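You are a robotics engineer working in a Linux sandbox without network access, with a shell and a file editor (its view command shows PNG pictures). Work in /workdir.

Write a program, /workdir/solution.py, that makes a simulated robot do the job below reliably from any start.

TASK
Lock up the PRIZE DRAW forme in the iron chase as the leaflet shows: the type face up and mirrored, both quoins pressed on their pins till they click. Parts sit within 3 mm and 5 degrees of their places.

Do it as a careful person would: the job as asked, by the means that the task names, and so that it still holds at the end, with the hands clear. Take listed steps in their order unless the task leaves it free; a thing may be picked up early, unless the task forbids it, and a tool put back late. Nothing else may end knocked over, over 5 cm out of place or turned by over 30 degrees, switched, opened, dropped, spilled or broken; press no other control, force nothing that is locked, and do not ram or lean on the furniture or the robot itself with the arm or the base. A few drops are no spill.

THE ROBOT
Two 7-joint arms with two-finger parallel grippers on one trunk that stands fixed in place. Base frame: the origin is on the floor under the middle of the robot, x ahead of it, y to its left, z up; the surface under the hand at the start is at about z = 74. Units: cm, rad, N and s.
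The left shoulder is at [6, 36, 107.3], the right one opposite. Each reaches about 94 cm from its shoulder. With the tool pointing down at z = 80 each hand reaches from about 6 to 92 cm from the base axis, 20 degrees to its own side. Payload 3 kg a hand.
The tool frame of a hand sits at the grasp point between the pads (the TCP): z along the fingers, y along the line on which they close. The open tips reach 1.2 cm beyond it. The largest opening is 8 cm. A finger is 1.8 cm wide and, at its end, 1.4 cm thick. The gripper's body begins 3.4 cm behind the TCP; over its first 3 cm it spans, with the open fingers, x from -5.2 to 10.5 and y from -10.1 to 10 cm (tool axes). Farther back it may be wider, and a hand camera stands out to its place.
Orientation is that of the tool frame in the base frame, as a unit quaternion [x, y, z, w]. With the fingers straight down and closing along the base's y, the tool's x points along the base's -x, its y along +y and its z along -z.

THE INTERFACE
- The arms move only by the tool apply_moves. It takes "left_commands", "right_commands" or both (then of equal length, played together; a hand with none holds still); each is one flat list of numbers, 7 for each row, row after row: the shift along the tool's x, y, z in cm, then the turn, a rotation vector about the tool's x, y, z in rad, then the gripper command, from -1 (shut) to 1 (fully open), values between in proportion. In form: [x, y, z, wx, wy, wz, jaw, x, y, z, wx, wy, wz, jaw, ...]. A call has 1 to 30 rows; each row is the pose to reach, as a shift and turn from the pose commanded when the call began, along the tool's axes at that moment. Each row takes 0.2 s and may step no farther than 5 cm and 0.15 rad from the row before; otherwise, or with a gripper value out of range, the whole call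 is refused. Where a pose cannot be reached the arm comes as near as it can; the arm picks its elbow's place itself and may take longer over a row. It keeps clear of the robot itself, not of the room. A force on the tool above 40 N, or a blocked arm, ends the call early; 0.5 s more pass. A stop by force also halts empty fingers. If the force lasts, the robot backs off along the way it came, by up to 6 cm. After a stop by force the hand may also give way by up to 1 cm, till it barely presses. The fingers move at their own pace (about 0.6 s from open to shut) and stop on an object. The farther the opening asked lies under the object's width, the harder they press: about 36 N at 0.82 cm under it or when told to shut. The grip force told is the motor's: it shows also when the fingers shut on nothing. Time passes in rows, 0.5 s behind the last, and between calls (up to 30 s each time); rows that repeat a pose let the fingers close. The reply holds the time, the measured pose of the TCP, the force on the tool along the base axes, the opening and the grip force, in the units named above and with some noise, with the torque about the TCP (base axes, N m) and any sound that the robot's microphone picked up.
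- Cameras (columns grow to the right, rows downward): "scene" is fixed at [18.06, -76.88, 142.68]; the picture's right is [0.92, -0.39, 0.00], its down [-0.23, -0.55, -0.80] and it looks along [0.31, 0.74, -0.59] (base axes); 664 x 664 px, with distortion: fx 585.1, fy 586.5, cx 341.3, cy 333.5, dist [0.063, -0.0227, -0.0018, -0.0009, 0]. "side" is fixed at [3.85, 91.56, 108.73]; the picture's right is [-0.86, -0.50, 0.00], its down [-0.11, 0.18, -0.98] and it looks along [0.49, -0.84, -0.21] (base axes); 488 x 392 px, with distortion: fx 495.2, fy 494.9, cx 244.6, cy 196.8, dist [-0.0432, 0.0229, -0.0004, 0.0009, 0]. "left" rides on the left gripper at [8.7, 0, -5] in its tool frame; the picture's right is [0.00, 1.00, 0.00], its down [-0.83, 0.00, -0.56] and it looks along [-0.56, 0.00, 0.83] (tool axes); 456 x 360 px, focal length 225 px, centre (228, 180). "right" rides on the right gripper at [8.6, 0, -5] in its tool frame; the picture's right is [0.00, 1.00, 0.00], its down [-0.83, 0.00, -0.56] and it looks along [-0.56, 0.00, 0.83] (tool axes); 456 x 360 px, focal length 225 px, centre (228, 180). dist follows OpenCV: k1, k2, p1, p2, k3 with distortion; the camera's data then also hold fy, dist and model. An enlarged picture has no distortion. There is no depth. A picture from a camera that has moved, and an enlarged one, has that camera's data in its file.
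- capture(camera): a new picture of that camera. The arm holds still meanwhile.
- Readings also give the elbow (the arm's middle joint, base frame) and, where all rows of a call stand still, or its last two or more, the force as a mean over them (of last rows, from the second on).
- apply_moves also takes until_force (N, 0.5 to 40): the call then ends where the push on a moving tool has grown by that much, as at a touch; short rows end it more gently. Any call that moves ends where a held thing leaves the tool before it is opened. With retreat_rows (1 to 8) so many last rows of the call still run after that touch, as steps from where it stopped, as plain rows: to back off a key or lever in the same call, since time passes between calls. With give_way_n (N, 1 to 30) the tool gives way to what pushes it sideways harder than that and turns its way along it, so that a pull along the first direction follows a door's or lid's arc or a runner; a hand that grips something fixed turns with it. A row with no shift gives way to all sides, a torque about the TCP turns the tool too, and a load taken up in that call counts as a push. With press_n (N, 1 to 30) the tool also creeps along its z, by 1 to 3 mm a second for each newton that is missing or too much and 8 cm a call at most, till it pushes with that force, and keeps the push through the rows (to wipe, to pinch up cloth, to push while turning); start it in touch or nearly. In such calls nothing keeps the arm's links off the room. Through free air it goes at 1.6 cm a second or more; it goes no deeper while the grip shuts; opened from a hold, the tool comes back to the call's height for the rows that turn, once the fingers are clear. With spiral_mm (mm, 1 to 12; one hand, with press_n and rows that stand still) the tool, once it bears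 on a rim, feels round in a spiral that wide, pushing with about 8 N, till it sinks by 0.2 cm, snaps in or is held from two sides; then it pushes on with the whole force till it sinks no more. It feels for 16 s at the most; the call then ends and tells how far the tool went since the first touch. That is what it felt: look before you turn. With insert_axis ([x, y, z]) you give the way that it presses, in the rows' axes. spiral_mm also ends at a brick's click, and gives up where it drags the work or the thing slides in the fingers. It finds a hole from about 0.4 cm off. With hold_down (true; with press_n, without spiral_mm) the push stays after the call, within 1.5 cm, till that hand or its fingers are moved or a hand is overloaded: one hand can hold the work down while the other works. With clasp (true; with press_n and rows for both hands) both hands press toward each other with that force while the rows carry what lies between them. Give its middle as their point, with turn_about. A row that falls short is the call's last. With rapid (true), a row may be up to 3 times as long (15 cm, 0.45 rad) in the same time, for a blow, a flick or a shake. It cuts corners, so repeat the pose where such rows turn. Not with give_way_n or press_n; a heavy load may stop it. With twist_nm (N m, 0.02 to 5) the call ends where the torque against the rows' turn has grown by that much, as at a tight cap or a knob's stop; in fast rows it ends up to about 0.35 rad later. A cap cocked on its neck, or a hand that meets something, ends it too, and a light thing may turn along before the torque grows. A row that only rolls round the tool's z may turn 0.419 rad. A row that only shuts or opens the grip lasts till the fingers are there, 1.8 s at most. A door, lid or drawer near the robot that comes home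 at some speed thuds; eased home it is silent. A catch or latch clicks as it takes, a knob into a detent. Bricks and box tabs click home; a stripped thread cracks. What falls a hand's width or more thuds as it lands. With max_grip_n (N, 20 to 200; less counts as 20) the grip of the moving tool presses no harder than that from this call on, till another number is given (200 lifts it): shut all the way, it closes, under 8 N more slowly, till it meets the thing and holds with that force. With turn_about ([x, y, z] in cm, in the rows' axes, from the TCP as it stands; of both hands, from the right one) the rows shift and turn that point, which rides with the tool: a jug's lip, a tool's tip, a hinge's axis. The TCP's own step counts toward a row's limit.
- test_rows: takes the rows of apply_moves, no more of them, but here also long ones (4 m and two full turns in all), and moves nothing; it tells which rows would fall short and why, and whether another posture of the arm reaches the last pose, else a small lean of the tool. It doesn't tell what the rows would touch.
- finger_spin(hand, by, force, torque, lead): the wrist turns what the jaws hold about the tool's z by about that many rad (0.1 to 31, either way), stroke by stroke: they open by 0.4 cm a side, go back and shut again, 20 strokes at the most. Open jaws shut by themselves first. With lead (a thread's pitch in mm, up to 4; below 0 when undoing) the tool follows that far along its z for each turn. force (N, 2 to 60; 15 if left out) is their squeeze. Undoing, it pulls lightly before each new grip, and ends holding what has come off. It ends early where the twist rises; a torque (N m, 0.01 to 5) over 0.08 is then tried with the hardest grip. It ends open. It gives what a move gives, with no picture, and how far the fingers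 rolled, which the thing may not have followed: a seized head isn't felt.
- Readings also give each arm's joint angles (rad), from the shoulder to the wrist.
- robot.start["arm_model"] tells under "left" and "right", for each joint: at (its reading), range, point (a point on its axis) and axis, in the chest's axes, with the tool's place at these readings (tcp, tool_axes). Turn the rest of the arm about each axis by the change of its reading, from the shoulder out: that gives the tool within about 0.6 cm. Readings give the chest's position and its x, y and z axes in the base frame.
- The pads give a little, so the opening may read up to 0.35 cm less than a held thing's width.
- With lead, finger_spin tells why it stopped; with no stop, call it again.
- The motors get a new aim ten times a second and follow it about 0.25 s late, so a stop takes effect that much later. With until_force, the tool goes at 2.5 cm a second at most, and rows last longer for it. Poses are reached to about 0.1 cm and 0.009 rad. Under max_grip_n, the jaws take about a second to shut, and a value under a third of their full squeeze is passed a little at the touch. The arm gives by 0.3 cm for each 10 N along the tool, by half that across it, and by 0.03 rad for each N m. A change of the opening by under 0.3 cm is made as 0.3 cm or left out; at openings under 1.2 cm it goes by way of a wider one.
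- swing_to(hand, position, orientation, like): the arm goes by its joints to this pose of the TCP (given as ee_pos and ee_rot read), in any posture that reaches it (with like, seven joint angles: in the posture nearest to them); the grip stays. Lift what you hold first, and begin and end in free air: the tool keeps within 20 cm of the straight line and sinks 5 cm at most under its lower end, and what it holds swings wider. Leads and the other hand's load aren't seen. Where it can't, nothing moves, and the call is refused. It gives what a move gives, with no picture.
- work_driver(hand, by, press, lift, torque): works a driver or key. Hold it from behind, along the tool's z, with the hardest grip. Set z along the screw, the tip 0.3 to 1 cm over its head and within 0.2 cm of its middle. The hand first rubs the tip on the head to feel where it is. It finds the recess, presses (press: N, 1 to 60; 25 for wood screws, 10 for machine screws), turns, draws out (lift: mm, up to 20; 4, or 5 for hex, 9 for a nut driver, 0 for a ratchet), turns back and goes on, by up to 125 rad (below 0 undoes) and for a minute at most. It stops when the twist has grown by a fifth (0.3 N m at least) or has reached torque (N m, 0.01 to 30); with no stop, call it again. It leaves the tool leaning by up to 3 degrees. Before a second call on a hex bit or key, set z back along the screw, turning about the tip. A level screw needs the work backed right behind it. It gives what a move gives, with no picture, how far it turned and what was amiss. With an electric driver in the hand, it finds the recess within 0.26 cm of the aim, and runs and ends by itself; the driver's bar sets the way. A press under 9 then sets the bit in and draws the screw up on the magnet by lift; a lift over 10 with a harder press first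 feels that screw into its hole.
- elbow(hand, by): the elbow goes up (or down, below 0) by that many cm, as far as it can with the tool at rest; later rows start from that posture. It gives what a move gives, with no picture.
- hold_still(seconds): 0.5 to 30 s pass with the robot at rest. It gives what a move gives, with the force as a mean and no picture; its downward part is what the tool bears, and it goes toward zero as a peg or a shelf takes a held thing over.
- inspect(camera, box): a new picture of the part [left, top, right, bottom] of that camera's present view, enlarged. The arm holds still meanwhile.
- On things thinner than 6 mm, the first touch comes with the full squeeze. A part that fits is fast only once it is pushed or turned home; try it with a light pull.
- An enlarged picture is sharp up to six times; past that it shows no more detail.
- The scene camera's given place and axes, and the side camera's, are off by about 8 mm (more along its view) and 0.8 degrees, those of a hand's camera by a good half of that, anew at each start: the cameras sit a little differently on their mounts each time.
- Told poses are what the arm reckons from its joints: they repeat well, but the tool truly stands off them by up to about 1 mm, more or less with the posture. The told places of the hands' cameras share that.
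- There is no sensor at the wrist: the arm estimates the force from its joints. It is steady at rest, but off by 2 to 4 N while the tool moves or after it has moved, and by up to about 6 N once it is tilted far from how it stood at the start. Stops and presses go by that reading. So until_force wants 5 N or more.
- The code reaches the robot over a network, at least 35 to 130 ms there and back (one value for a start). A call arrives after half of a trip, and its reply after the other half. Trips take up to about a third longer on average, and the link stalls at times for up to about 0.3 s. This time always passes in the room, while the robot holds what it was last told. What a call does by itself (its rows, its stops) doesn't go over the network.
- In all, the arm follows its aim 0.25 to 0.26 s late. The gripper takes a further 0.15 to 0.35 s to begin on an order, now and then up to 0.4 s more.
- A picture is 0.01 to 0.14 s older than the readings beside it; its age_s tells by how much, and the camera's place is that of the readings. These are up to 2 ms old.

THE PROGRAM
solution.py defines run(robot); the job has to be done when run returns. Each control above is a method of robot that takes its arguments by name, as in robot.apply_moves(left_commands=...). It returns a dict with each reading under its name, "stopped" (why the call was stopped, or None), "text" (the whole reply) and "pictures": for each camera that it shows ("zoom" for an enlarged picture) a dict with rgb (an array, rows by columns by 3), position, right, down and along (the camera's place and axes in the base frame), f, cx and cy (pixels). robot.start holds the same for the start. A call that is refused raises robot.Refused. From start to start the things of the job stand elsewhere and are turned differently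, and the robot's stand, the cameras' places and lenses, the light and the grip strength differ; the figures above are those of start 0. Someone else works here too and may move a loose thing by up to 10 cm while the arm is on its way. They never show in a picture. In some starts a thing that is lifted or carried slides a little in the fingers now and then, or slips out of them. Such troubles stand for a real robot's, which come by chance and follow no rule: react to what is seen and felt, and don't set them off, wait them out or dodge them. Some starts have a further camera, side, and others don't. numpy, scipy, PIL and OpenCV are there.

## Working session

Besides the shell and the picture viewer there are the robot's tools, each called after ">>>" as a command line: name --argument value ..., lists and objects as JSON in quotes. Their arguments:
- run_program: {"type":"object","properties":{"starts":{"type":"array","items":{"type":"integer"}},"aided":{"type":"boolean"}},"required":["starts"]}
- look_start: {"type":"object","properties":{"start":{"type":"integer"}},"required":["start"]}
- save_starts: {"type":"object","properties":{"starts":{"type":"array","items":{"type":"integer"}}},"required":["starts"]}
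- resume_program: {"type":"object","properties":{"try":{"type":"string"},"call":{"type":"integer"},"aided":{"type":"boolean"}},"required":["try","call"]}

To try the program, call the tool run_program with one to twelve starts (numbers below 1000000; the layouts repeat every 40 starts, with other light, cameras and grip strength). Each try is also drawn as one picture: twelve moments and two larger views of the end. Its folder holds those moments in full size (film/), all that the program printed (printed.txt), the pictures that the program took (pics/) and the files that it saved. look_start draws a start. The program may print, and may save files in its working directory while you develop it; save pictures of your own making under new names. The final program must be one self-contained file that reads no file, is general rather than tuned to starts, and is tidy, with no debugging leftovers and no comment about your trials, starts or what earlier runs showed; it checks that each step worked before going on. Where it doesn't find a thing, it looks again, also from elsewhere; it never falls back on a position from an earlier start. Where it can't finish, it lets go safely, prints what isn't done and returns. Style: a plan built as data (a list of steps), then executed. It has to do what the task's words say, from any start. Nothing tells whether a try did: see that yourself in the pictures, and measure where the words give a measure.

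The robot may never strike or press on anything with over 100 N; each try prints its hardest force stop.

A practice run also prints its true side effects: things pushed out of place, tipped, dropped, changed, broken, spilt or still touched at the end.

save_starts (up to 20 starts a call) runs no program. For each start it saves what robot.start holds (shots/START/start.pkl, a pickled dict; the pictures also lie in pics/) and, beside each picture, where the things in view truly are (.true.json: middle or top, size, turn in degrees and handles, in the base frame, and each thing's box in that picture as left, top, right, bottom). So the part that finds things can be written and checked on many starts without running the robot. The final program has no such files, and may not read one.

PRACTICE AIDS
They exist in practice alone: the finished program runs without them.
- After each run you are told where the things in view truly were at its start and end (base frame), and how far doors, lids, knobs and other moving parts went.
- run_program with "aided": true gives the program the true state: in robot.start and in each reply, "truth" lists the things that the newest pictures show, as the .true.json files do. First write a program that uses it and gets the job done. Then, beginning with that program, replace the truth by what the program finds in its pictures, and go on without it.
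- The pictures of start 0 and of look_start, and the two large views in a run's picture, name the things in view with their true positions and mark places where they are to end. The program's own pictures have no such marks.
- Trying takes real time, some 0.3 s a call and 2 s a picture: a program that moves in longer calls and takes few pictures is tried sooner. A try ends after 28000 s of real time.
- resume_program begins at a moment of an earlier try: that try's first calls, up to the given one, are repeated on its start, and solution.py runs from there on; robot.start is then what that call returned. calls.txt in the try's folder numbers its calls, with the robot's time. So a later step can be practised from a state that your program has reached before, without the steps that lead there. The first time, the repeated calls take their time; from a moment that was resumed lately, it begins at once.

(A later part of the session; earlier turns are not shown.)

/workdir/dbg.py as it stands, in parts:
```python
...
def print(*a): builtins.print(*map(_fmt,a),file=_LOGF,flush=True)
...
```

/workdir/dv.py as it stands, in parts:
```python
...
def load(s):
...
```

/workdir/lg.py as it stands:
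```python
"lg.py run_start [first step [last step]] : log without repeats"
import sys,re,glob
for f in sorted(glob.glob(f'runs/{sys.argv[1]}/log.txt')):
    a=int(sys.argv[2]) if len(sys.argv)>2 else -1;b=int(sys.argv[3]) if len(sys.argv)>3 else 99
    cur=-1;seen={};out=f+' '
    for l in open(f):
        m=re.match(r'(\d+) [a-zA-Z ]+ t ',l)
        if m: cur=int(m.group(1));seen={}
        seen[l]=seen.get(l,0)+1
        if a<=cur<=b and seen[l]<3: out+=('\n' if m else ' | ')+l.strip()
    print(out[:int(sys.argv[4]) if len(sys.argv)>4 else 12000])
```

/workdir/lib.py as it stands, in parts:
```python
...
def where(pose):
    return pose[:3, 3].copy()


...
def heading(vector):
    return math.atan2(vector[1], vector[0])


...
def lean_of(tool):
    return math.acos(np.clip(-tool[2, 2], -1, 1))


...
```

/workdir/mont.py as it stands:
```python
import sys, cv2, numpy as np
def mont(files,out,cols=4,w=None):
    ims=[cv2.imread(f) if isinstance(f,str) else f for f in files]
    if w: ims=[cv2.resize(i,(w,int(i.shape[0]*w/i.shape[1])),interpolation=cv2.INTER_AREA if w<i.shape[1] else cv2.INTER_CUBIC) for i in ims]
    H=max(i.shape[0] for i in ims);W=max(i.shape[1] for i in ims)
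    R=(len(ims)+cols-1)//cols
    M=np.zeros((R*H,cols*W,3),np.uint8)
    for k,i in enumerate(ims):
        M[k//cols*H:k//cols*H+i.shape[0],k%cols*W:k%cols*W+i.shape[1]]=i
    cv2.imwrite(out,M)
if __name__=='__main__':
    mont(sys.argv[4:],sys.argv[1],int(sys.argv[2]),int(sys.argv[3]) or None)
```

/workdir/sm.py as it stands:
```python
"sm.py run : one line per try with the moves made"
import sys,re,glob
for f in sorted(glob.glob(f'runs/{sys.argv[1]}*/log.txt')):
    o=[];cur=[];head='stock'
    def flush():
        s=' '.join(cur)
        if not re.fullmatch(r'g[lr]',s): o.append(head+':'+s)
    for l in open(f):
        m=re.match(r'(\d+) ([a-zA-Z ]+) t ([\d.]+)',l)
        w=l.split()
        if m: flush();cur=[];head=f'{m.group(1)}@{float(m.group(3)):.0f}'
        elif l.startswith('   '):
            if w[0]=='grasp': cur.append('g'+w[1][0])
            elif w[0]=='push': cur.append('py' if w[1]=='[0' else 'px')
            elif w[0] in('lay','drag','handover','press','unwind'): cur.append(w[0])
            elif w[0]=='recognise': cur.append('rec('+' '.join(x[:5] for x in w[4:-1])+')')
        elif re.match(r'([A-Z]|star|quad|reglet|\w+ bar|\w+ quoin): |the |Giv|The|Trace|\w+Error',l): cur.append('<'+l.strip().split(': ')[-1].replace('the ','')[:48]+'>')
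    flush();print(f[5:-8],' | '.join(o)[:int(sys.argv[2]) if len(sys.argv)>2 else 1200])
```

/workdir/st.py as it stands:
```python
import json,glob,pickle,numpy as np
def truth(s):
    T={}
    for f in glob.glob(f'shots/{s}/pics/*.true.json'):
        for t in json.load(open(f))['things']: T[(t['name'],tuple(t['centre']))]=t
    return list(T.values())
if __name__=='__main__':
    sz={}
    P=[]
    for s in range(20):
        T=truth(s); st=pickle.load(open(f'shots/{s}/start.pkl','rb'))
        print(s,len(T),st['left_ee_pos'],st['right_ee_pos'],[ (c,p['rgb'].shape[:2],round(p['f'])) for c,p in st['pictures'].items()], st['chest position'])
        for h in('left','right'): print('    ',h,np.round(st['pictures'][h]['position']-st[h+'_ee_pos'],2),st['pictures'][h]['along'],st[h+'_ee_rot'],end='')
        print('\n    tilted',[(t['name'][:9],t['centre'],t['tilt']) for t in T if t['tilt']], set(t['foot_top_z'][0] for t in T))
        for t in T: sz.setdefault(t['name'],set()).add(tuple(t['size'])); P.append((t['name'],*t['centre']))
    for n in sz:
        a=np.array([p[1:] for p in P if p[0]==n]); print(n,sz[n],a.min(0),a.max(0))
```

>>> run_program --starts '[32,340,305,311,216]'

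```text
start 32: the program ran to its end; ended at 1121 s after 616 calls; force stops 0; side effects: none; picture: runs/036_start32/film.png
truly, at the start (base frame, cm): letter p block middle [65.7, 24.7, 76.4], turned 9.0 degrees; letter r block middle [39.2, 22.0, 76.4], turned 173.0 degrees; letter i block middle [64.0, 34.4, 76.4], turned 156.0 degrees; letter z block middle [54.5, 22.6, 76.4], turned 33.0 degrees; letter e block middle [38.1, 30.0, 76.4], turned 116.0 degrees; star ornament middle [67.3, 43.6, 76.1], turned -28.0 degrees; letter d block middle [47.5, 31.5, 76.4], turned -90.0 degrees; letter r block middle [60.0, 45.6, 75.6], turned 86.0 degrees; letter a block middle [45.6, 41.8, 76.4], turned 139.0 degrees; letter w block middle [55.3, 31.5, 76.4], turned -90.0 degrees; metal quad middle [64.4, 8.1, 76.0], turned -17.0 degrees; long furniture bar middle [53.2, -15.5, 76.0], turned 0.0 degrees; long furniture bar middle [44.6, -19.7, 76.0], turned -178.0 degrees; thin reglet middle [49.3, -35.7, 74.8], turned 0.0 degrees; short furniture bar middle [64.1, -24.9, 76.0], turned 166.0 degrees; short furniture bar middle [52.8, -26.1, 76.0], turned -61.0 degrees
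truly, at the end (base frame, cm): letter p block middle [54.1, -2.3, 76.8], turned -90.0 degrees; letter r block middle [54.1, 0.9, 76.8], turned -90.0 degrees; letter i block middle [54.1, 3.5, 76.8], turned 90.0 degrees; letter z block middle [54.1, 5.8, 76.8], turned -90.0 degrees; letter e block middle [54.1, 8.6, 76.8], turned -90.0 degrees; star ornament middle [54.1, 12.0, 76.8], turned -90.0 degrees; letter d block middle [47.8, -2.1, 76.8], turned -90.0 degrees; letter r block middle [47.8, 1.3, 76.8], turned -90.0 degrees; letter a block middle [47.8, 4.8, 76.8], turned -90.0 degrees; letter w block middle [47.8, 9.1, 76.8], turned -90.0 degrees; metal quad middle [47.8, 12.8, 76.4], turned -90.0 degrees; long furniture bar middle [57.5, 4.1, 76.4], turned 90.0 degrees; long furniture bar middle [44.4, 4.0, 76.4], turned 90.0 degrees; thin reglet middle [50.9, 5.0, 76.4], turned 90.0 degrees; short furniture bar middle [50.9, 15.0, 76.4], turned 90.0 degrees; short furniture bar middle [50.9, -4.9, 76.4], turned -90.0 degrees
done 18

start 340: the program ran to its end; ended at 838 s after 486 calls; force stops 0; side effects: none; picture: runs/036_start340/film.png
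truly, at the start (base frame, cm): letter p block middle [73.7, 33.5, 76.4], turned 107.0 degrees; letter r block middle [49.7, 24.5, 76.4], turned -90.0 degrees; letter i block middle [59.4, 25.7, 76.4], turned -27.0 degrees; letter z block middle [60.5, 41.9, 76.4], turned -60.0 degrees; letter e block middle [44.6, 32.8, 76.0], turned -25.0 degrees; star ornament middle [66.3, 27.9, 76.4], turned 150.0 degrees; letter d block middle [57.5, 31.5, 76.4], turned -90.0 degrees; letter r block middle [72.2, 42.2, 76.4], turned -88.0 degrees; letter a block middle [47.9, 40.4, 76.4], turned -85.0 degrees; letter w block middle [66.4, 35.5, 76.4], turned -85.0 degrees; metal quad middle [74.0, 6.1, 76.0], turned -131.0 degrees; long furniture bar middle [63.2, -15.5, 76.0], turned 0.0 degrees; long furniture bar middle [63.2, -20.3, 76.0], turned 0.0 degrees; thin reglet middle [65.7, -24.9, 76.0], turned 0.0 degrees; short furniture bar middle [63.7, -34.5, 76.0], turned 99.0 degrees; short furniture bar middle [47.6, -32.7, 76.0], turned 34.0 degrees
truly, at the end (base frame, cm): letter p block middle [64.2, -2.3, 76.8], turned -90.0 degrees; letter r block middle [64.2, 0.9, 76.8], turned -90.0 degrees; letter i block middle [64.2, 3.4, 76.8], turned -90.0 degrees; letter z block middle [64.2, 5.8, 76.8], turned -90.0 degrees; letter e block middle [64.2, 8.6, 76.8], turned -90.0 degrees; star ornament middle [64.2, 11.9, 76.8], turned -90.0 degrees; letter d block middle [57.8, -2.1, 76.8], turned -90.0 degrees; letter r block middle [57.8, 1.3, 76.8], turned -90.0 degrees; letter a block middle [57.8, 4.8, 76.8], turned -90.0 degrees; letter w block middle [57.8, 9.1, 76.8], turned -90.0 degrees; metal quad middle [57.8, 12.8, 76.4], turned -90.0 degrees; long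 furniture bar middle [54.4, 4.0, 76.4], turned -90.0 degrees; long furniture bar middle [67.6, 4.1, 76.4], turned 90.0 degrees; thin reglet middle [61.0, 5.0, 76.4], turned 90.0 degrees; short furniture bar middle [61.0, -5.0, 76.4], turned 90.0 degrees; short furniture bar middle [61.0, 15.0, 76.4], turned 90.0 degrees
done 18

start 305: the program ran to its end; ended at 909 s after 512 calls; force stops 0; side effects: none; picture: runs/036_start305/film.png
truly, at the start (base frame, cm): letter p block middle [73.4, 36.7, 76.4], turned 110.0 degrees; letter r block middle [47.0, 21.4, 76.4], turned -173.0 degrees; letter i block middle [55.9, 21.3, 76.4], turned 160.0 degrees; letter z block middle [65.3, 38.5, 76.4], turned -90.0 degrees; letter e block middle [47.8, 29.6, 76.4], turned -129.0 degrees; star ornament middle [66.6, 24.6, 76.4], turned -99.0 degrees; letter d block middle [74.9, 24.7, 76.4], turned -6.0 degrees; letter r block middle [58.7, 36.7, 76.4], turned 152.0 degrees; letter a block middle [75.6, 44.4, 76.0], turned 126.0 degrees; letter w block middle [65.3, 31.5, 76.4], turned -90.0 degrees; metal quad middle [65.7, 44.9, 75.1], turned -13.0 degrees; long furniture bar middle [63.2, -15.5, 76.0], turned 0.0 degrees; long furniture bar middle [46.5, -18.6, 76.0], turned -96.0 degrees; thin reglet middle [65.7, -24.9, 76.0], turned 0.0 degrees; short furniture bar middle [66.8, -29.6, 76.0], turned 101.0 degrees; short furniture bar middle [72.4, -37.3, 75.0], turned -80.0 degrees
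truly, at the end (base frame, cm): letter p block middle [64.2, -2.3, 76.8], turned -90.0 degrees; letter r block middle [64.2, 0.9, 76.8], turned -90.0 degrees; letter i block middle [64.2, 3.4, 76.8], turned 90.0 degrees; letter z block middle [64.2, 5.8, 76.8], turned -90.0 degrees; letter e block middle [64.2, 8.6, 76.8], turned -90.0 degrees; star ornament middle [64.2, 11.9, 76.8], turned -90.0 degrees; letter d block middle [57.8, -2.1, 76.8], turned -90.0 degrees; letter r block middle [57.8, 1.3, 76.8], turned -90.0 degrees; letter a block middle [57.8, 4.8, 76.8], turned -90.0 degrees; letter w block middle [57.8, 9.1, 76.8], turned -90.0 degrees; metal quad middle [57.8, 12.8, 76.4], turned -90.0 degrees; long furniture bar middle [54.4, 4.0, 76.4], turned 90.0 degrees; long furniture bar middle [67.5, 4.1, 76.4], turned -90.0 degrees; thin reglet middle [61.0, 5.0, 76.4], turned -90.0 degrees; short furniture bar middle [61.0, 15.0, 76.4], turned 90.0 degrees; short furniture bar middle [61.0, -4.9, 76.4], turned 90.0 degrees
done 18

start 311: the program ran to its end; ended at 897 s after 494 calls; force stops 0; side effects: none; picture: runs/036_start311/film.png
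truly, at the start (base frame, cm): letter p block middle [74.0, 23.8, 76.4], turned 99.0 degrees; letter r block middle [44.5, 16.2, 76.0], turned 41.0 degrees; letter i block middle [57.5, 24.5, 76.4], turned -90.0 degrees; letter z block middle [73.4, 29.3, 76.4], turned -87.0 degrees; letter e block middle [51.0, 45.8, 75.3], turned 101.0 degrees; star ornament middle [65.3, 24.5, 76.4], turned -90.0 degrees; letter d block middle [55.0, 30.1, 76.4], turned -144.0 degrees; letter r block middle [69.3, 41.5, 76.4], turned 107.0 degrees; letter a block middle [61.8, 37.2, 76.4], turned 114.0 degrees; letter w block middle [46.9, 27.6, 76.4], turned 32.0 degrees; metal quad middle [72.9, 0.7, 76.0], turned -11.0 degrees; long furniture bar middle [63.2, -15.5, 76.0], turned 0.0 degrees; long furniture bar middle [63.2, -20.3, 76.0], turned 0.0 degrees; thin reglet middle [65.7, -24.9, 76.0], turned 0.0 degrees; short furniture bar middle [70.9, -34.0, 76.0], turned 169.0 degrees; short furniture bar middle [52.0, -37.7, 74.8], turned 92.0 degrees
truly, at the end (base frame, cm): letter p block middle [65.1, -2.2, 76.8], turned -91.0 degrees; letter r block middle [58.8, 1.5, 76.8], turned -91.0 degrees; letter i block middle [65.2, 3.6, 76.8], turned -91.0 degrees; letter z block middle [65.2, 5.9, 76.8], turned -91.0 degrees; letter e block middle [65.3, 8.7, 76.8], turned -91.0 degrees; star ornament middle [65.3, 12.1, 76.8], turned -91.0 degrees; letter d block middle [58.7, -1.9, 76.8], turned -91.0 degrees; letter r block middle [65.1, 1.0, 76.8], turned -91.0 degrees; letter a block middle [58.9, 5.0, 76.8], turned -91.0 degrees; letter w block middle [59.0, 9.4, 76.8], turned -91.0 degrees; metal quad middle [59.0, 13.0, 76.4], turned -91.0 degrees; long furniture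 bar middle [68.5, 4.1, 76.4], turned 89.0 degrees; long furniture bar middle [55.5, 4.4, 76.4], turned 89.0 degrees; thin reglet middle [62.0, 5.2, 76.4], turned -91.0 degrees; short furniture bar middle [62.2, 15.2, 76.4], turned 89.0 degrees; short furniture bar middle [61.8, -4.7, 76.4], turned 89.0 degrees
done 18

start 216: the program ran to its end; ended at 902 s after 496 calls; force stops 0; side effects: none; picture: runs/036_start216/film.png
truly, at the start (base frame, cm): letter p block middle [72.5, 36.1, 76.4], turned 117.0 degrees; letter r block middle [44.7, 27.2, 76.1], turned 135.0 degrees; letter i block middle [44.8, 16.7, 76.1], turned 106.0 degrees; letter z block middle [62.9, 40.0, 76.4], turned 24.0 degrees; letter e block middle [74.9, 46.1, 75.3], turned 80.0 degrees; star ornament middle [52.5, 29.8, 76.4], turned 25.0 degrees; letter d block middle [56.5, 40.2, 76.4], turned -145.0 degrees; letter r block middle [74.9, 12.4, 76.4], turned -167.0 degrees; letter a block middle [44.7, 36.0, 76.1], turned 29.0 degrees; letter w block middle [62.1, 32.4, 76.4], turned -167.0 degrees; metal quad middle [67.2, 24.3, 76.0], turned 99.0 degrees; long furniture bar middle [61.9, -14.8, 76.0], turned -169.0 degrees; long furniture bar middle [70.4, -21.0, 76.0], turned 178.0 degrees; thin reglet middle [65.7, -24.9, 76.0], turned 0.0 degrees; short furniture bar middle [70.0, -32.5, 76.0], turned -135.0 degrees; short furniture bar middle [54.4, -30.0, 76.0], turned -90.0 degrees
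truly, at the end (base frame, cm): letter p block middle [64.2, -2.3, 76.8], turned -90.0 degrees; letter r block middle [57.8, 1.3, 76.8], turned -90.0 degrees; letter i block middle [64.2, 3.4, 76.8], turned 90.0 degrees; letter z block middle [64.2, 5.8, 76.8], turned -90.0 degrees; letter e block middle [64.2, 8.6, 76.8], turned -90.0 degrees; star ornament middle [64.2, 11.9, 76.8], turned -90.0 degrees; letter d block middle [57.8, -2.1, 76.8], turned -90.0 degrees; letter r block middle [64.2, 0.9, 76.8], turned -90.0 degrees; letter a block middle [57.8, 4.8, 76.8], turned -90.0 degrees; letter w block middle [57.8, 9.1, 76.8], turned -90.0 degrees; metal quad middle [57.8, 12.8, 76.4], turned 90.0 degrees; long furniture bar middle [54.4, 4.0, 76.4], turned -90.0 degrees; long furniture bar middle [67.5, 4.1, 76.4], turned -90.0 degrees; thin reglet middle [61.0, 5.0, 76.4], turned -90.0 degrees; short furniture bar middle [61.0, 15.0, 76.4], turned -90.0 degrees; short furniture bar middle [61.0, -4.9, 76.4], turned 90.0 degrees
done 18
```

```bash
cd /workdir; python sm.py 036 1300 | sed -E 's/ \| [0-9]+@[0-9]+:g[lr]( p[xy]| drag| press)?( \|)/\2/g; s/ \| [0-9]+@[0-9]+:g[lr]( p[xy]| drag| press)?( \|)/\2/g'; grep -h "mount\|^scores" runs/036_*/log.txt | awk '{printf "%s ", ($1=="mount")?$4:"("$2" "$3")"}'; echo; awk '/^[0-9]+ /{s=$1} /   chase/{gsub(/[][]/,"");if($3>0.25||$3<-0.25||$4>0.25||$4<-0.25)print FILENAME,s,$0}' runs/036_*/log.txt
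```

```text
036_start216 stock:rec(short quoin 0.975 False) rec(E 0.538 False) | 3@274:gl lay gl | 7@422:gl py px py | 12@624:gr px | 17@836:gr lay gr press <The forme is locked up.>
036_start305 stock:rec(short bar 0.975 False) rec(quad 0.751 False) rec(A 0.828 True) | 4@276:gl px | 9@452:gl lay gl px | 13@641:gl py px | 14@692:gr handover drag | 15@762:gr unwind | 17@858:gr press <The forme is locked up.>
036_start311 stock:rec(E 0.774 False) | 2@206:gl <star is not square between fingers> rec(star 0.905 True) gl | 3@261:gl lay gl | 8@472:gr py | 9@513:gl drag px | 14@728:gr drag | 17@848:gl press <The forme is locked up.>
036_start32 stock:rec(short quoin 0.939 False) rec(P 0.886 True) rec(W 0.843 True) rec(I 0.747 True) rec(R 0.693 False) | 4@352:gl py | 5@389:gl <held thing left tool; commanded pose is now meas> rec(I 0.741 True) gl px | 8@519:<reglet cannot be taken as it seems to lie> rec(regle 0.92 True) drag gr <held thing left tool; commanded pose is now meas> rec(regle 0.832 True) gr py px | 12@773:gl lay gl <R came down on something> px | 13@864:gl <held thing left tool; commanded pose is now meas> rec(D 0.824 True) gl px | 17@1050:gr lay gr press <The forme is locked up.>
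036_start340 stock: | 5@274:gl px | 8@372:gr <held thing left tool; commanded pose is now meas> rec(regle 0.921 False) gr handover py | 13@592:gl px | 15@676:gr <held thing left tool; commanded pose is now meas> rec(long bar 0.921 True) gr | 17@786:gr press <The forme is locked up.>
0.788 0.84 (0.629 0.863) 0.851 0.87 (0.526 0.832) 0.87 0.885 (0.632 0.865) 0.847 0.84 (0.536 0.879) 0.871 0.735 (0.467 0.643) 
runs/036_start311/log.txt 0    chase 0.61 0.99 0.18 0 -0.0246
```

```bash
cd /workdir && python lg.py 036_start311 0 0 900; cat ml.py | head -12; python ml.py 036_start311 0 6 22 | cut -c1-170
```

```text
runs/036_start311/log.txt 
0 long bar t 103.5 pic 36 | grasp right [-4.78 0 0.79] lean 0 open 3.39 | hover 0.89 [-0.03 0.03 0.01] 0 | rival 0.928 | width -0.07 | in hand 0.7 0.7 [0.04 0 0.04] [-0.02] | chase 0.81 [0.04 0.04 0] 0.0019 | landing [-0.23 -1.8 0.18] | chase 0.85 [0.03 -0.06 0] 0.0013 | seen 0.93 0 | lag [1.99 0.06] | push [0 1 0] right 0 [-1.79 3.16 1.6] -0 | chase 0.61 [0.99 0.18 0] -0.0246 | seen 0.74 0 | lag [0.22 -0.01] | chase 0.68 [0.04 0.03 0] 0.001 | chase 0.87 [-0.05 -0.01 0] -0.0063 | audit 0.127
"ml.py run_start tag n : the first n moves of a step"
from dv import *
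R=pickle.load(open(f'runs/{sys.argv[1]}/R.pkl','rb'))
L=[l for l in R['log'] if l['tag']==sys.argv[2]]
for l in L[int(sys.argv[3]):int(sys.argv[4])]:
    g=l.get('goal');t=l['text'];i=t.find('out of reach')
    print(l['hand'][0],round(l['time']),where(l['pose']).round(1),'yaw %.2f lean %.2f'%(heading(-l['pose'][:3,0]),lean_of(l['pose'])),l['q'].round(1),l['f'].round(0) if abs(l['f']).max()>6 else '',
      *((['goal',where(g).round(1),'%.2f'%heading(-g[:3,0]),(l['stopped'] or '')[:40],t[i:i+130] if i>0 else '']) if g is not None and (i>0 or l['stopped']) else []))
r 146 [65.5 -0.8 78.6] yaw 1.58 lean 0.09 [ 0.4  0.9  0.1  1.5 -0.2  0.8 -0.9] 
r 147 [65.7 -0.6 78.5] yaw 1.58 lean 0.09 [ 0.4  0.9  0.1  1.5 -0.2  0.8 -0.9]  goal [65.8 -0.2 78.6] 1.58 stopped in row 4 (right hand): the force 
r 149 [65.7 -0.7 78.1] yaw 1.58 lean 0.06 [ 0.4  0.9  0.1  1.5 -0.2  0.8 -0.9]  goal [65.8 -0.3 77.4] 1.58 stopped in row 5 (right hand): the force 
r 150 [65.8 -0.7 78.1] yaw 1.59 lean 0.05 [ 0.4  0.9  0.2  1.5 -0.2  0.8 -0.9] 
r 151 [65.8 -0.7 78.1] yaw 1.59 lean 0.05 [ 0.4  0.9  0.2  1.5 -0.2  0.8 -0.9] 
r 152 [65.8 -0.7 82.2] yaw 1.59 lean 0.05 [ 0.4  0.8  0.2  1.6 -0.2  0.8 -0.9] 
r 154 [60.1  7.6 90.1] yaw 1.96 lean 0.34 [ 0.6  0.7  0.1  1.5 -0.5  1.1 -1. ] 
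r 156 [63.2  5.7 80.7] yaw 1.58 lean 0.02 [ 0.4  0.8  0.2  1.5 -0.2  0.8 -0.8] 
r 159 [63.2  5.8 77.2] yaw 1.58 lean 0.00 [ 0.5  0.9  0.2  1.5 -0.2  0.8 -0.8] 
r 161 [63.5  5.9 77.3] yaw 1.58 lean 0.01 [ 0.5  0.9  0.2  1.5 -0.2  0.8 -0.8]  goal [65.5  5.8 77.1] 1.58 stopped in row 5 (right hand): the force 
r 163 [64.6  6.  77.4] yaw 1.58 lean 0.00 [ 0.5  0.9  0.2  1.4 -0.2  0.8 -0.8] [-10.   1.   4.]
r 164 [65.   5.8 81.4] yaw 1.58 lean 0.00 [ 0.5  0.9  0.2  1.4 -0.2  0.8 -0.9] 
r 166 [60.8  7.9 90.1] yaw 1.97 lean 0.34 [ 0.6  0.7  0.2  1.4 -0.5  1.2 -1. ] 
r 167 [57.  15.1 89.5] yaw 2.36 lean 0.45 [ 0.8  0.8  0.2  1.4 -0.6  1.1 -1.1] 
r 169 [58.6  2.3 89.3] yaw 1.96 lean 0.44 [ 0.6  0.6  0.1  1.7 -0.6  1.1 -0.9] 
```

>>> run_program --starts '[232,207,230,233,346]'

```text
start 232: the program ran to its end; ended at 979 s after 520 calls; force stops 0; side effects: none; picture: runs/037_start232/film.png
truly, at the start (base frame, cm): letter p block middle [65.7, 24.7, 76.4], turned 9.0 degrees; letter r block middle [39.2, 22.0, 76.4], turned 173.0 degrees; letter i block middle [64.0, 34.4, 76.4], turned 156.0 degrees; letter z block middle [54.5, 22.6, 76.4], turned 33.0 degrees; letter e block middle [38.1, 30.0, 76.4], turned 116.0 degrees; star ornament middle [67.3, 43.6, 76.1], turned -28.0 degrees; letter d block middle [47.5, 31.5, 76.4], turned -90.0 degrees; letter r block middle [60.0, 45.6, 75.6], turned 86.0 degrees; letter a block middle [45.6, 41.8, 76.4], turned 139.0 degrees; letter w block middle [55.3, 31.5, 76.4], turned -90.0 degrees; metal quad middle [64.4, 8.1, 76.0], turned -17.0 degrees; long furniture bar middle [53.2, -15.5, 76.0], turned 0.0 degrees; long furniture bar middle [44.6, -19.7, 76.0], turned -178.0 degrees; thin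 reglet middle [49.3, -35.7, 74.8], turned 0.0 degrees; short furniture bar middle [64.1, -24.9, 76.0], turned 166.0 degrees; short furniture bar middle [52.8, -26.1, 76.0], turned -61.0 degrees
truly, at the end (base frame, cm): letter p block middle [54.2, -2.3, 76.8], turned -90.0 degrees; letter r block middle [54.2, 0.9, 76.8], turned -90.0 degrees; letter i block middle [54.2, 3.5, 76.8], turned 90.0 degrees; letter z block middle [54.2, 5.8, 76.8], turned -90.0 degrees; letter e block middle [54.2, 8.6, 76.8], turned -90.0 degrees; star ornament middle [54.2, 12.0, 76.8], turned -90.0 degrees; letter d block middle [47.9, -2.1, 76.8], turned -90.0 degrees; letter r block middle [47.9, 1.3, 76.8], turned -90.0 degrees; letter a block middle [47.9, 4.8, 76.8], turned -90.0 degrees; letter w block middle [47.9, 9.1, 76.8], turned -90.0 degrees; metal quad middle [47.9, 12.8, 76.4], turned -90.0 degrees; long furniture bar middle [57.6, 4.1, 76.4], turned -90.0 degrees; long furniture bar middle [44.5, 4.1, 76.4], turned 90.0 degrees; thin reglet middle [51.1, 5.0, 76.4], turned 90.0 degrees; short furniture bar middle [51.0, 15.0, 76.4], turned 90.0 degrees; short furniture bar middle [51.1, -4.9, 76.4], turned -90.0 degrees
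done 18

start 207: the program ran to its end; ended at 760 s after 453 calls; force stops 0; side effects: none; picture: runs/037_start207/film.png
truly, at the start (base frame, cm): letter p block middle [63.1, 31.5, 76.4], turned -90.0 degrees; letter r block middle [41.5, 24.3, 76.4], turned -23.0 degrees; letter i block middle [54.5, 33.0, 76.4], turned 99.0 degrees; letter z block middle [55.2, 41.0, 76.4], turned -44.0 degrees; letter e block middle [37.7, 40.3, 76.4], turned -54.0 degrees; star ornament middle [48.7, 22.3, 76.4], turned 34.0 degrees; letter d block middle [45.4, 33.2, 76.4], turned 78.0 degrees; letter r block middle [63.1, 38.5, 76.4], turned -90.0 degrees; letter a block middle [47.8, 44.2, 76.0], turned 55.0 degrees; letter w block middle [62.7, 23.8, 76.4], turned -74.0 degrees; metal quad middle [67.0, 44.2, 75.3], turned 68.0 degrees; long furniture bar middle [53.2, -15.5, 76.0], turned 0.0 degrees; long furniture bar middle [53.2, -20.3, 76.0], turned 0.0 degrees; thin reglet middle [55.7, -24.9, 76.0], turned 0.0 degrees; short furniture bar middle [57.6, -33.3, 76.0], turned -173.0 degrees; short furniture bar middle [39.0, -28.4, 76.0], turned -122.0 degrees
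truly, at the end (base frame, cm): letter p block middle [54.2, -2.3, 76.8], turned -90.0 degrees; letter r block middle [47.8, 1.3, 76.8], turned -90.0 degrees; letter i block middle [54.2, 3.4, 76.8], turned 90.0 degrees; letter z block middle [54.2, 5.8, 76.8], turned -90.0 degrees; letter e block middle [54.2, 8.6, 76.8], turned -90.0 degrees; star ornament middle [54.2, 11.9, 76.8], turned -90.0 degrees; letter d block middle [47.8, -2.1, 76.8], turned -90.0 degrees; letter r block middle [54.2, 0.9, 76.8], turned -90.0 degrees; letter a block middle [47.8, 4.8, 76.8], turned -90.0 degrees; letter w block middle [47.8, 9.1, 76.8], turned -90.0 degrees; metal quad middle [47.8, 12.8, 76.4], turned -90.0 degrees; long furniture bar middle [57.5, 4.1, 76.4], turned -90.0 degrees; long furniture bar middle [44.4, 4.0, 76.4], turned -90.0 degrees; thin reglet middle [51.0, 5.0, 76.4], turned -90.0 degrees; short furniture bar middle [51.0, 15.0, 76.4], turned -90.0 degrees; short furniture bar middle [51.0, -4.9, 76.4], turned -90.0 degrees
done 18

start 230: the program ran to its end; ended at 849 s after 482 calls; force stops 1, the hardest at 40 N; side effects: none; picture: runs/037_start230/film.png
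truly, at the start (base frame, cm): letter p block middle [70.6, 34.9, 76.4], turned -136.0 degrees; letter r block middle [72.6, 42.3, 76.1], turned 52.0 degrees; letter i block middle [50.5, 39.4, 76.4], turned -178.0 degrees; letter z block middle [51.4, 33.0, 76.4], turned -106.0 degrees; letter e block middle [43.4, 35.8, 76.4], turned 42.0 degrees; star ornament middle [60.3, 29.5, 76.4], turned -90.0 degrees; letter d block middle [41.7, 17.6, 76.4], turned -10.0 degrees; letter r block middle [63.1, 44.0, 76.4], turned -59.0 degrees; letter a block middle [40.8, 28.5, 76.4], turned 17.0 degrees; letter w block middle [60.3, 36.5, 76.4], turned -90.0 degrees; metal quad middle [53.7, 45.8, 76.0], turned 63.0 degrees; long furniture bar middle [58.2, -10.5, 76.0], turned 0.0 degrees; long furniture bar middle [58.2, -15.3, 76.0], turned 0.0 degrees; thin reglet middle [68.1, -20.3, 76.0], turned 6.0 degrees; short furniture bar middle [55.6, -28.1, 76.0], turned 8.0 degrees; short furniture bar middle [42.3, -18.4, 76.0], turned -177.0 degrees
truly, at the end (base frame, cm): letter p block middle [59.2, 2.7, 76.8], turned -90.0 degrees; letter r block middle [52.9, 6.3, 76.8], turned -90.0 degrees; letter i block middle [59.2, 8.4, 76.8], turned -90.0 degrees; letter z block middle [59.2, 10.8, 76.8], turned -90.0 degrees; letter e block middle [59.2, 13.6, 76.8], turned -90.0 degrees; star ornament middle [59.2, 16.9, 76.8], turned -90.0 degrees; letter d block middle [52.9, 2.9, 76.8], turned -90.0 degrees; letter r block middle [59.2, 5.9, 76.8], turned -90.0 degrees; letter a block middle [52.9, 9.8, 76.8], turned -90.0 degrees; letter w block middle [52.9, 14.1, 76.8], turned -90.0 degrees; metal quad middle [52.9, 17.8, 76.4], turned 90.0 degrees; long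 furniture bar middle [62.6, 9.1, 76.4], turned 90.0 degrees; long furniture bar middle [49.5, 9.0, 76.4], turned 90.0 degrees; thin reglet middle [56.1, 10.0, 76.4], turned 90.0 degrees; short furniture bar middle [56.1, 0.1, 76.4], turned -90.0 degrees; short furniture bar middle [56.0, 20.0, 76.4], turned -90.0 degrees
done 18

start 233: the program ran to its end; ended at 1109 s after 598 calls; force stops 0; side effects: none; picture: runs/037_start233/film.png
truly, at the start (base frame, cm): letter p block middle [71.3, 31.0, 76.4], turned 143.0 degrees; letter r block middle [58.0, 31.5, 76.4], turned -106.0 degrees; letter i block middle [66.2, 44.3, 76.0], turned 37.0 degrees; letter z block middle [60.9, 24.6, 76.4], turned 26.0 degrees; letter e block middle [47.8, 34.6, 76.4], turned -118.0 degrees; star ornament middle [68.3, 23.6, 76.4], turned -81.0 degrees; letter d block middle [57.6, 38.8, 76.4], turned 105.0 degrees; letter r block middle [74.5, 41.2, 76.4], turned -97.0 degrees; letter a block middle [50.8, 22.2, 76.4], turned -86.0 degrees; letter w block middle [44.6, 41.0, 76.1], turned -79.0 degrees; metal quad middle [79.4, 29.6, 75.1], turned -173.0 degrees; long furniture bar middle [63.2, -15.5, 76.0], turned 0.0 degrees; long furniture bar middle [63.2, -20.3, 76.0], turned 0.0 degrees; thin reglet middle [65.7, -24.9, 76.0], turned 0.0 degrees; short furniture bar middle [73.1, -33.3, 76.0], turned 18.0 degrees; short furniture bar middle [48.0, -29.6, 76.0], turned -93.0 degrees
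truly, at the end (base frame, cm): letter p block middle [64.2, -2.3, 76.8], turned -90.0 degrees; letter r block middle [57.8, 1.3, 76.8], turned -90.0 degrees; letter i block middle [64.2, 3.5, 76.8], turned 90.0 degrees; letter z block middle [64.2, 5.8, 76.8], turned -90.0 degrees; letter e block middle [64.2, 8.6, 76.8], turned -90.0 degrees; star ornament middle [64.2, 12.0, 76.8], turned -90.0 degrees; letter d block middle [57.8, -2.1, 76.8], turned -90.0 degrees; letter r block middle [64.2, 0.9, 76.8], turned -90.0 degrees; letter a block middle [57.8, 4.8, 76.8], turned -90.0 degrees; letter w block middle [57.8, 9.2, 76.8], turned -90.0 degrees; metal quad middle [57.8, 12.8, 76.4], turned 90.0 degrees; long furniture bar middle [54.4, 4.1, 76.4], turned 90.0 degrees; long furniture bar middle [67.6, 4.1, 76.4], turned -90.0 degrees; thin reglet middle [61.0, 5.1, 76.4], turned -90.0 degrees; short furniture bar middle [61.0, 15.0, 76.4], turned 90.0 degrees; short furniture bar middle [61.0, -4.9, 76.4], turned 90.0 degrees
done 18

start 346: the program ran to its end; ended at 843 s after 502 calls; force stops 0; side effects: none; picture: runs/037_start346/film.png
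truly, at the start (base frame, cm): letter p block middle [68.1, 36.5, 76.4], turned -90.0 degrees; letter r block middle [40.8, 23.8, 76.4], turned 162.0 degrees; letter i block middle [44.3, 37.2, 76.4], turned 37.0 degrees; letter z block middle [55.3, 49.1, 76.0], turned 31.0 degrees; letter e block middle [40.8, 14.4, 76.4], turned 28.0 degrees; star ornament middle [60.3, 29.5, 76.4], turned -90.0 degrees; letter d block middle [40.3, 49.4, 75.9], turned 79.0 degrees; letter r block middle [70.6, 24.7, 76.4], turned -94.0 degrees; letter a block middle [47.9, 44.7, 76.4], turned -56.0 degrees; letter w block middle [59.7, 38.7, 76.4], turned 72.0 degrees; metal quad middle [68.6, 41.5, 76.0], turned 112.0 degrees; long furniture bar middle [58.2, -10.5, 76.0], turned 0.0 degrees; long furniture bar middle [58.2, -15.3, 76.0], turned 0.0 degrees; thin reglet middle [60.7, -19.9, 76.0], turned 0.0 degrees; short furniture bar middle [66.3, -28.2, 76.0], turned -26.0 degrees; short furniture bar middle [51.2, -30.8, 75.8], turned -59.0 degrees
truly, at the end (base frame, cm): letter p block middle [59.2, 2.7, 76.8], turned -90.0 degrees; letter r block middle [52.8, 6.3, 76.8], turned -90.0 degrees; letter i block middle [59.2, 8.5, 76.8], turned 90.0 degrees; letter z block middle [59.2, 10.8, 76.8], turned -90.0 degrees; letter e block middle [59.2, 13.6, 76.8], turned -90.0 degrees; star ornament middle [59.2, 17.0, 76.8], turned -90.0 degrees; letter d block middle [52.8, 2.9, 76.8], turned -90.0 degrees; letter r block middle [59.2, 5.9, 76.8], turned -90.0 degrees; letter a block middle [52.8, 9.8, 76.8], turned -90.0 degrees; letter w block middle [52.8, 14.1, 76.8], turned -90.0 degrees; metal quad middle [52.8, 17.8, 76.4], turned 90.0 degrees; long furniture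 bar middle [62.6, 9.1, 76.4], turned -90.0 degrees; long furniture bar middle [49.5, 9.1, 76.4], turned -90.0 degrees; thin reglet middle [56.0, 10.0, 76.4], turned 90.0 degrees; short furniture bar middle [56.0, 20.0, 76.4], turned -90.0 degrees; short furniture bar middle [56.0, 0.1, 76.4], turned -90.0 degrees
done 18
```

```bash
cd /workdir && cat > s2.sh <<'E'
python sm.py $1 4000 | python -c "
import sys,re
for l in sys.stdin:
    p=l.strip().split(' | ')
    print(' | '.join(x for x in p if not re.fullmatch(r'\d+@\d+:g[lr]( p[xy]| drag| press){0,2}',x))[:${2:-900}])"
grep -h "mount\|^scores" runs/$1_*/log.txt | awk '{printf "%s ", ($1=="mount")?$4:"("$2" "$3")"}'; echo
E
sh s2.sh 037
```

```text
037_start207 stock: | 17@710:gr press <The forme is locked up.>
037_start230 stock:rec(short quoin 0.848 False) rec(R 0.815 True) | 13@549:gl drag <force on tool passed its limit at 40 N (readings> gr <D is not where it was> rec(D 0.928 True) drag | 17@762:gl lay gr press <The forme is locked up.>
037_start232 stock:rec(short quoin 0.952 False) rec(R 0.676 False) | 8@430:<reglet cannot be taken as it seems to lie> rec(regle 0.903 True) drag gr py | 12@644:gl lay gl px | 13@725:gl <D is not square between fingers> rec(D 0.835 True) gl px | 17@913:gr lay gr press <The forme is locked up.>
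037_start233 stock:rec(quad 0.818 False) rec(long quoin 0.965 False) rec(short quoin 0.963 False) rec(I 0.851 True) | 7@418:gl <P is not where it was> rec(P 0.907 True) gl px | 8@483:gr <held thing left tool; commanded pose is now meas> rec(regle 0.964 True) gr py | 9@553:gl lay gl px | 15@829:gr <held thing left tool; commanded pose is now meas> rec(long bar 0.899 True) gl py <fingers came down on something> py | 16@922:gl lay gl lay gl press | 17@1017:gl lay gr press <The forme is locked up.>
037_start346 stock:rec(Z 0.758 True) rec(I 0.86 True) | 17@761:gr <held thing left tool; commanded pose is now meas> rec(short quoin 0.969 True) gl press <The forme is locked up.>
0.85 0.86 (0.695 0.896) 0.87 0.865 (0.547 0.738) 0.884 0.885 (0.576 0.886) 0.873 0.845 (0.587 0.788) 0.781 0.841 (0.599 0.84) 
```

```bash
cd /workdir && python lg.py 037_start230 13 13 1100; python - <<'E'
from dv import *
R=pickle.load(open('runs/037_start230/R.pkl','rb'))
L=[l for l in R['log'] if l['tag']=='13']
k=[i for i,l in enumerate(L) if '40 N' in (l['stopped'] or '')][0]
for l in L[k-4:k+2]: print(round(l['time'],1),where(l['pose']).round(2),'aim',where(l['aim']).round(2) if 'aim' in l else '','yaw %.2f lean %.2f'%(heading(-l['pose'][:3,0]),lean_of(l['pose'])),l['f'].round(0),l.get('kw'),(l['stopped'] or '')[:30])
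print(L[k]['text'][:500]);print(L[k]['q'])
E
```

```text
runs/037_start230/log.txt 
13 D t 549.4 pic 88 | grasp left [0.8 0 1.16] lean 0 open 6.78 | hover 0.8 [-0.02 0.03 0] 0 | rival 0.787 | width -0.09 | in hand 0.69 0.69 [0.06 -0.01 0.02] [0.01] | chase 0.71 [0.01 -0.01 0] -0.0015 | landing [-0.16 -1.8 0.18] | chase 0.75 [0 0.02 0] 0.0006 | seen 0.63 0 | lag [1.89 0.13] | drag left [51 2.75 79.09] [2.05 0 0] | D: stopped in row 2 (left hand): the force on the tool passed its limit at 40 N (the readings are from after the stop); the commanded pose is now the measured one | chase 0.76 [0.01 -0.03 0] 0.0006 | seen 0.2 0.29 | grasp right [0 -1.83 1.39] lean 0.38 open 5.2 | hover 0.18 [0.32 -0.03 0.02] 0.233 | D: the D is not where it was | recognise [50.97 2.68 76.74] D 0.928 True 3.06e-07 | lag [1.9 0.15] | drag right [50.99 2.7 79.06] [2.06 0 0] | chase 0.73 [0.13 -0.03 0] 0.001 | seen 0.66 0 | lag [0.04 0.09]
579.4 [53.76  2.96 90.58] aim [53.73  2.91 90.6 ] yaw -1.58 lean 0.35 [-0.  3. -1.] {'opening': 8.0} 
582.0 [50.98  2.78 82.09] aim [51.    2.75 82.09] yaw -1.58 lean 0.01 [ 2.  1. -1.] {'opening': 0} 
585.1 [51.02  2.76 79.16] aim [51.    2.76 79.16] yaw -1.58 lean 0.00 [1. 1. 1.] {'pace': 0.3, 'until_force': 8} stopped in row 12 (left hand):
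586.4 [51.04  2.73 79.15] aim [51.02  2.73 79.15] yaw -1.58 lean 0.00 [0. 2. 6.] {'pause': 3, 'press_n': 6} 
587.2 [51.07  2.73 79.16] aim [51.07  2.73 79.16] yaw -1.58 lean 0.00 [2. 1. 2.] {'pace': 0.3, 'press_n': 6} stopped in row 2 (left hand): 
588.4 [51.01  2.75 82.67] aim [51.07  2.73 82.68] yaw -1.58 lean 0.00 [-0.  2. -1.] {'pace': 1.5} 
time: 587.2
left_ee_pos: [51.07, 2.73, 79.16]
left_ee_rot: [0.71, 0.705, -0.001, -0.001]
left_ft_force: [1.8, 1.0, 1.9]
left_wrist_torque: [0.03, 0.35, 0.05]
left_width: 0.0
left_gripper_force: 0.0
left_joint angles: [0.731, 0.522, -0.087, 2.162, 0.099, 0.463, -1.012]
left_elbow: [23.49, 21.3, 130.59]
right_ee_pos: [42.05, -47.99, 107.34]
right_ee_rot: [-0.389, 0.921, 0.0, 0.0]
right_ft_force: [-1.7, 3.4, -1.6]
right_wrist_torque: [-0.57, 0.08, 0.02]
right_width: 8.0
right_gripper_force: 0.0
rig
[ 0.731  0.522 -0.087  2.162  0.099  0.463 -1.012]
```

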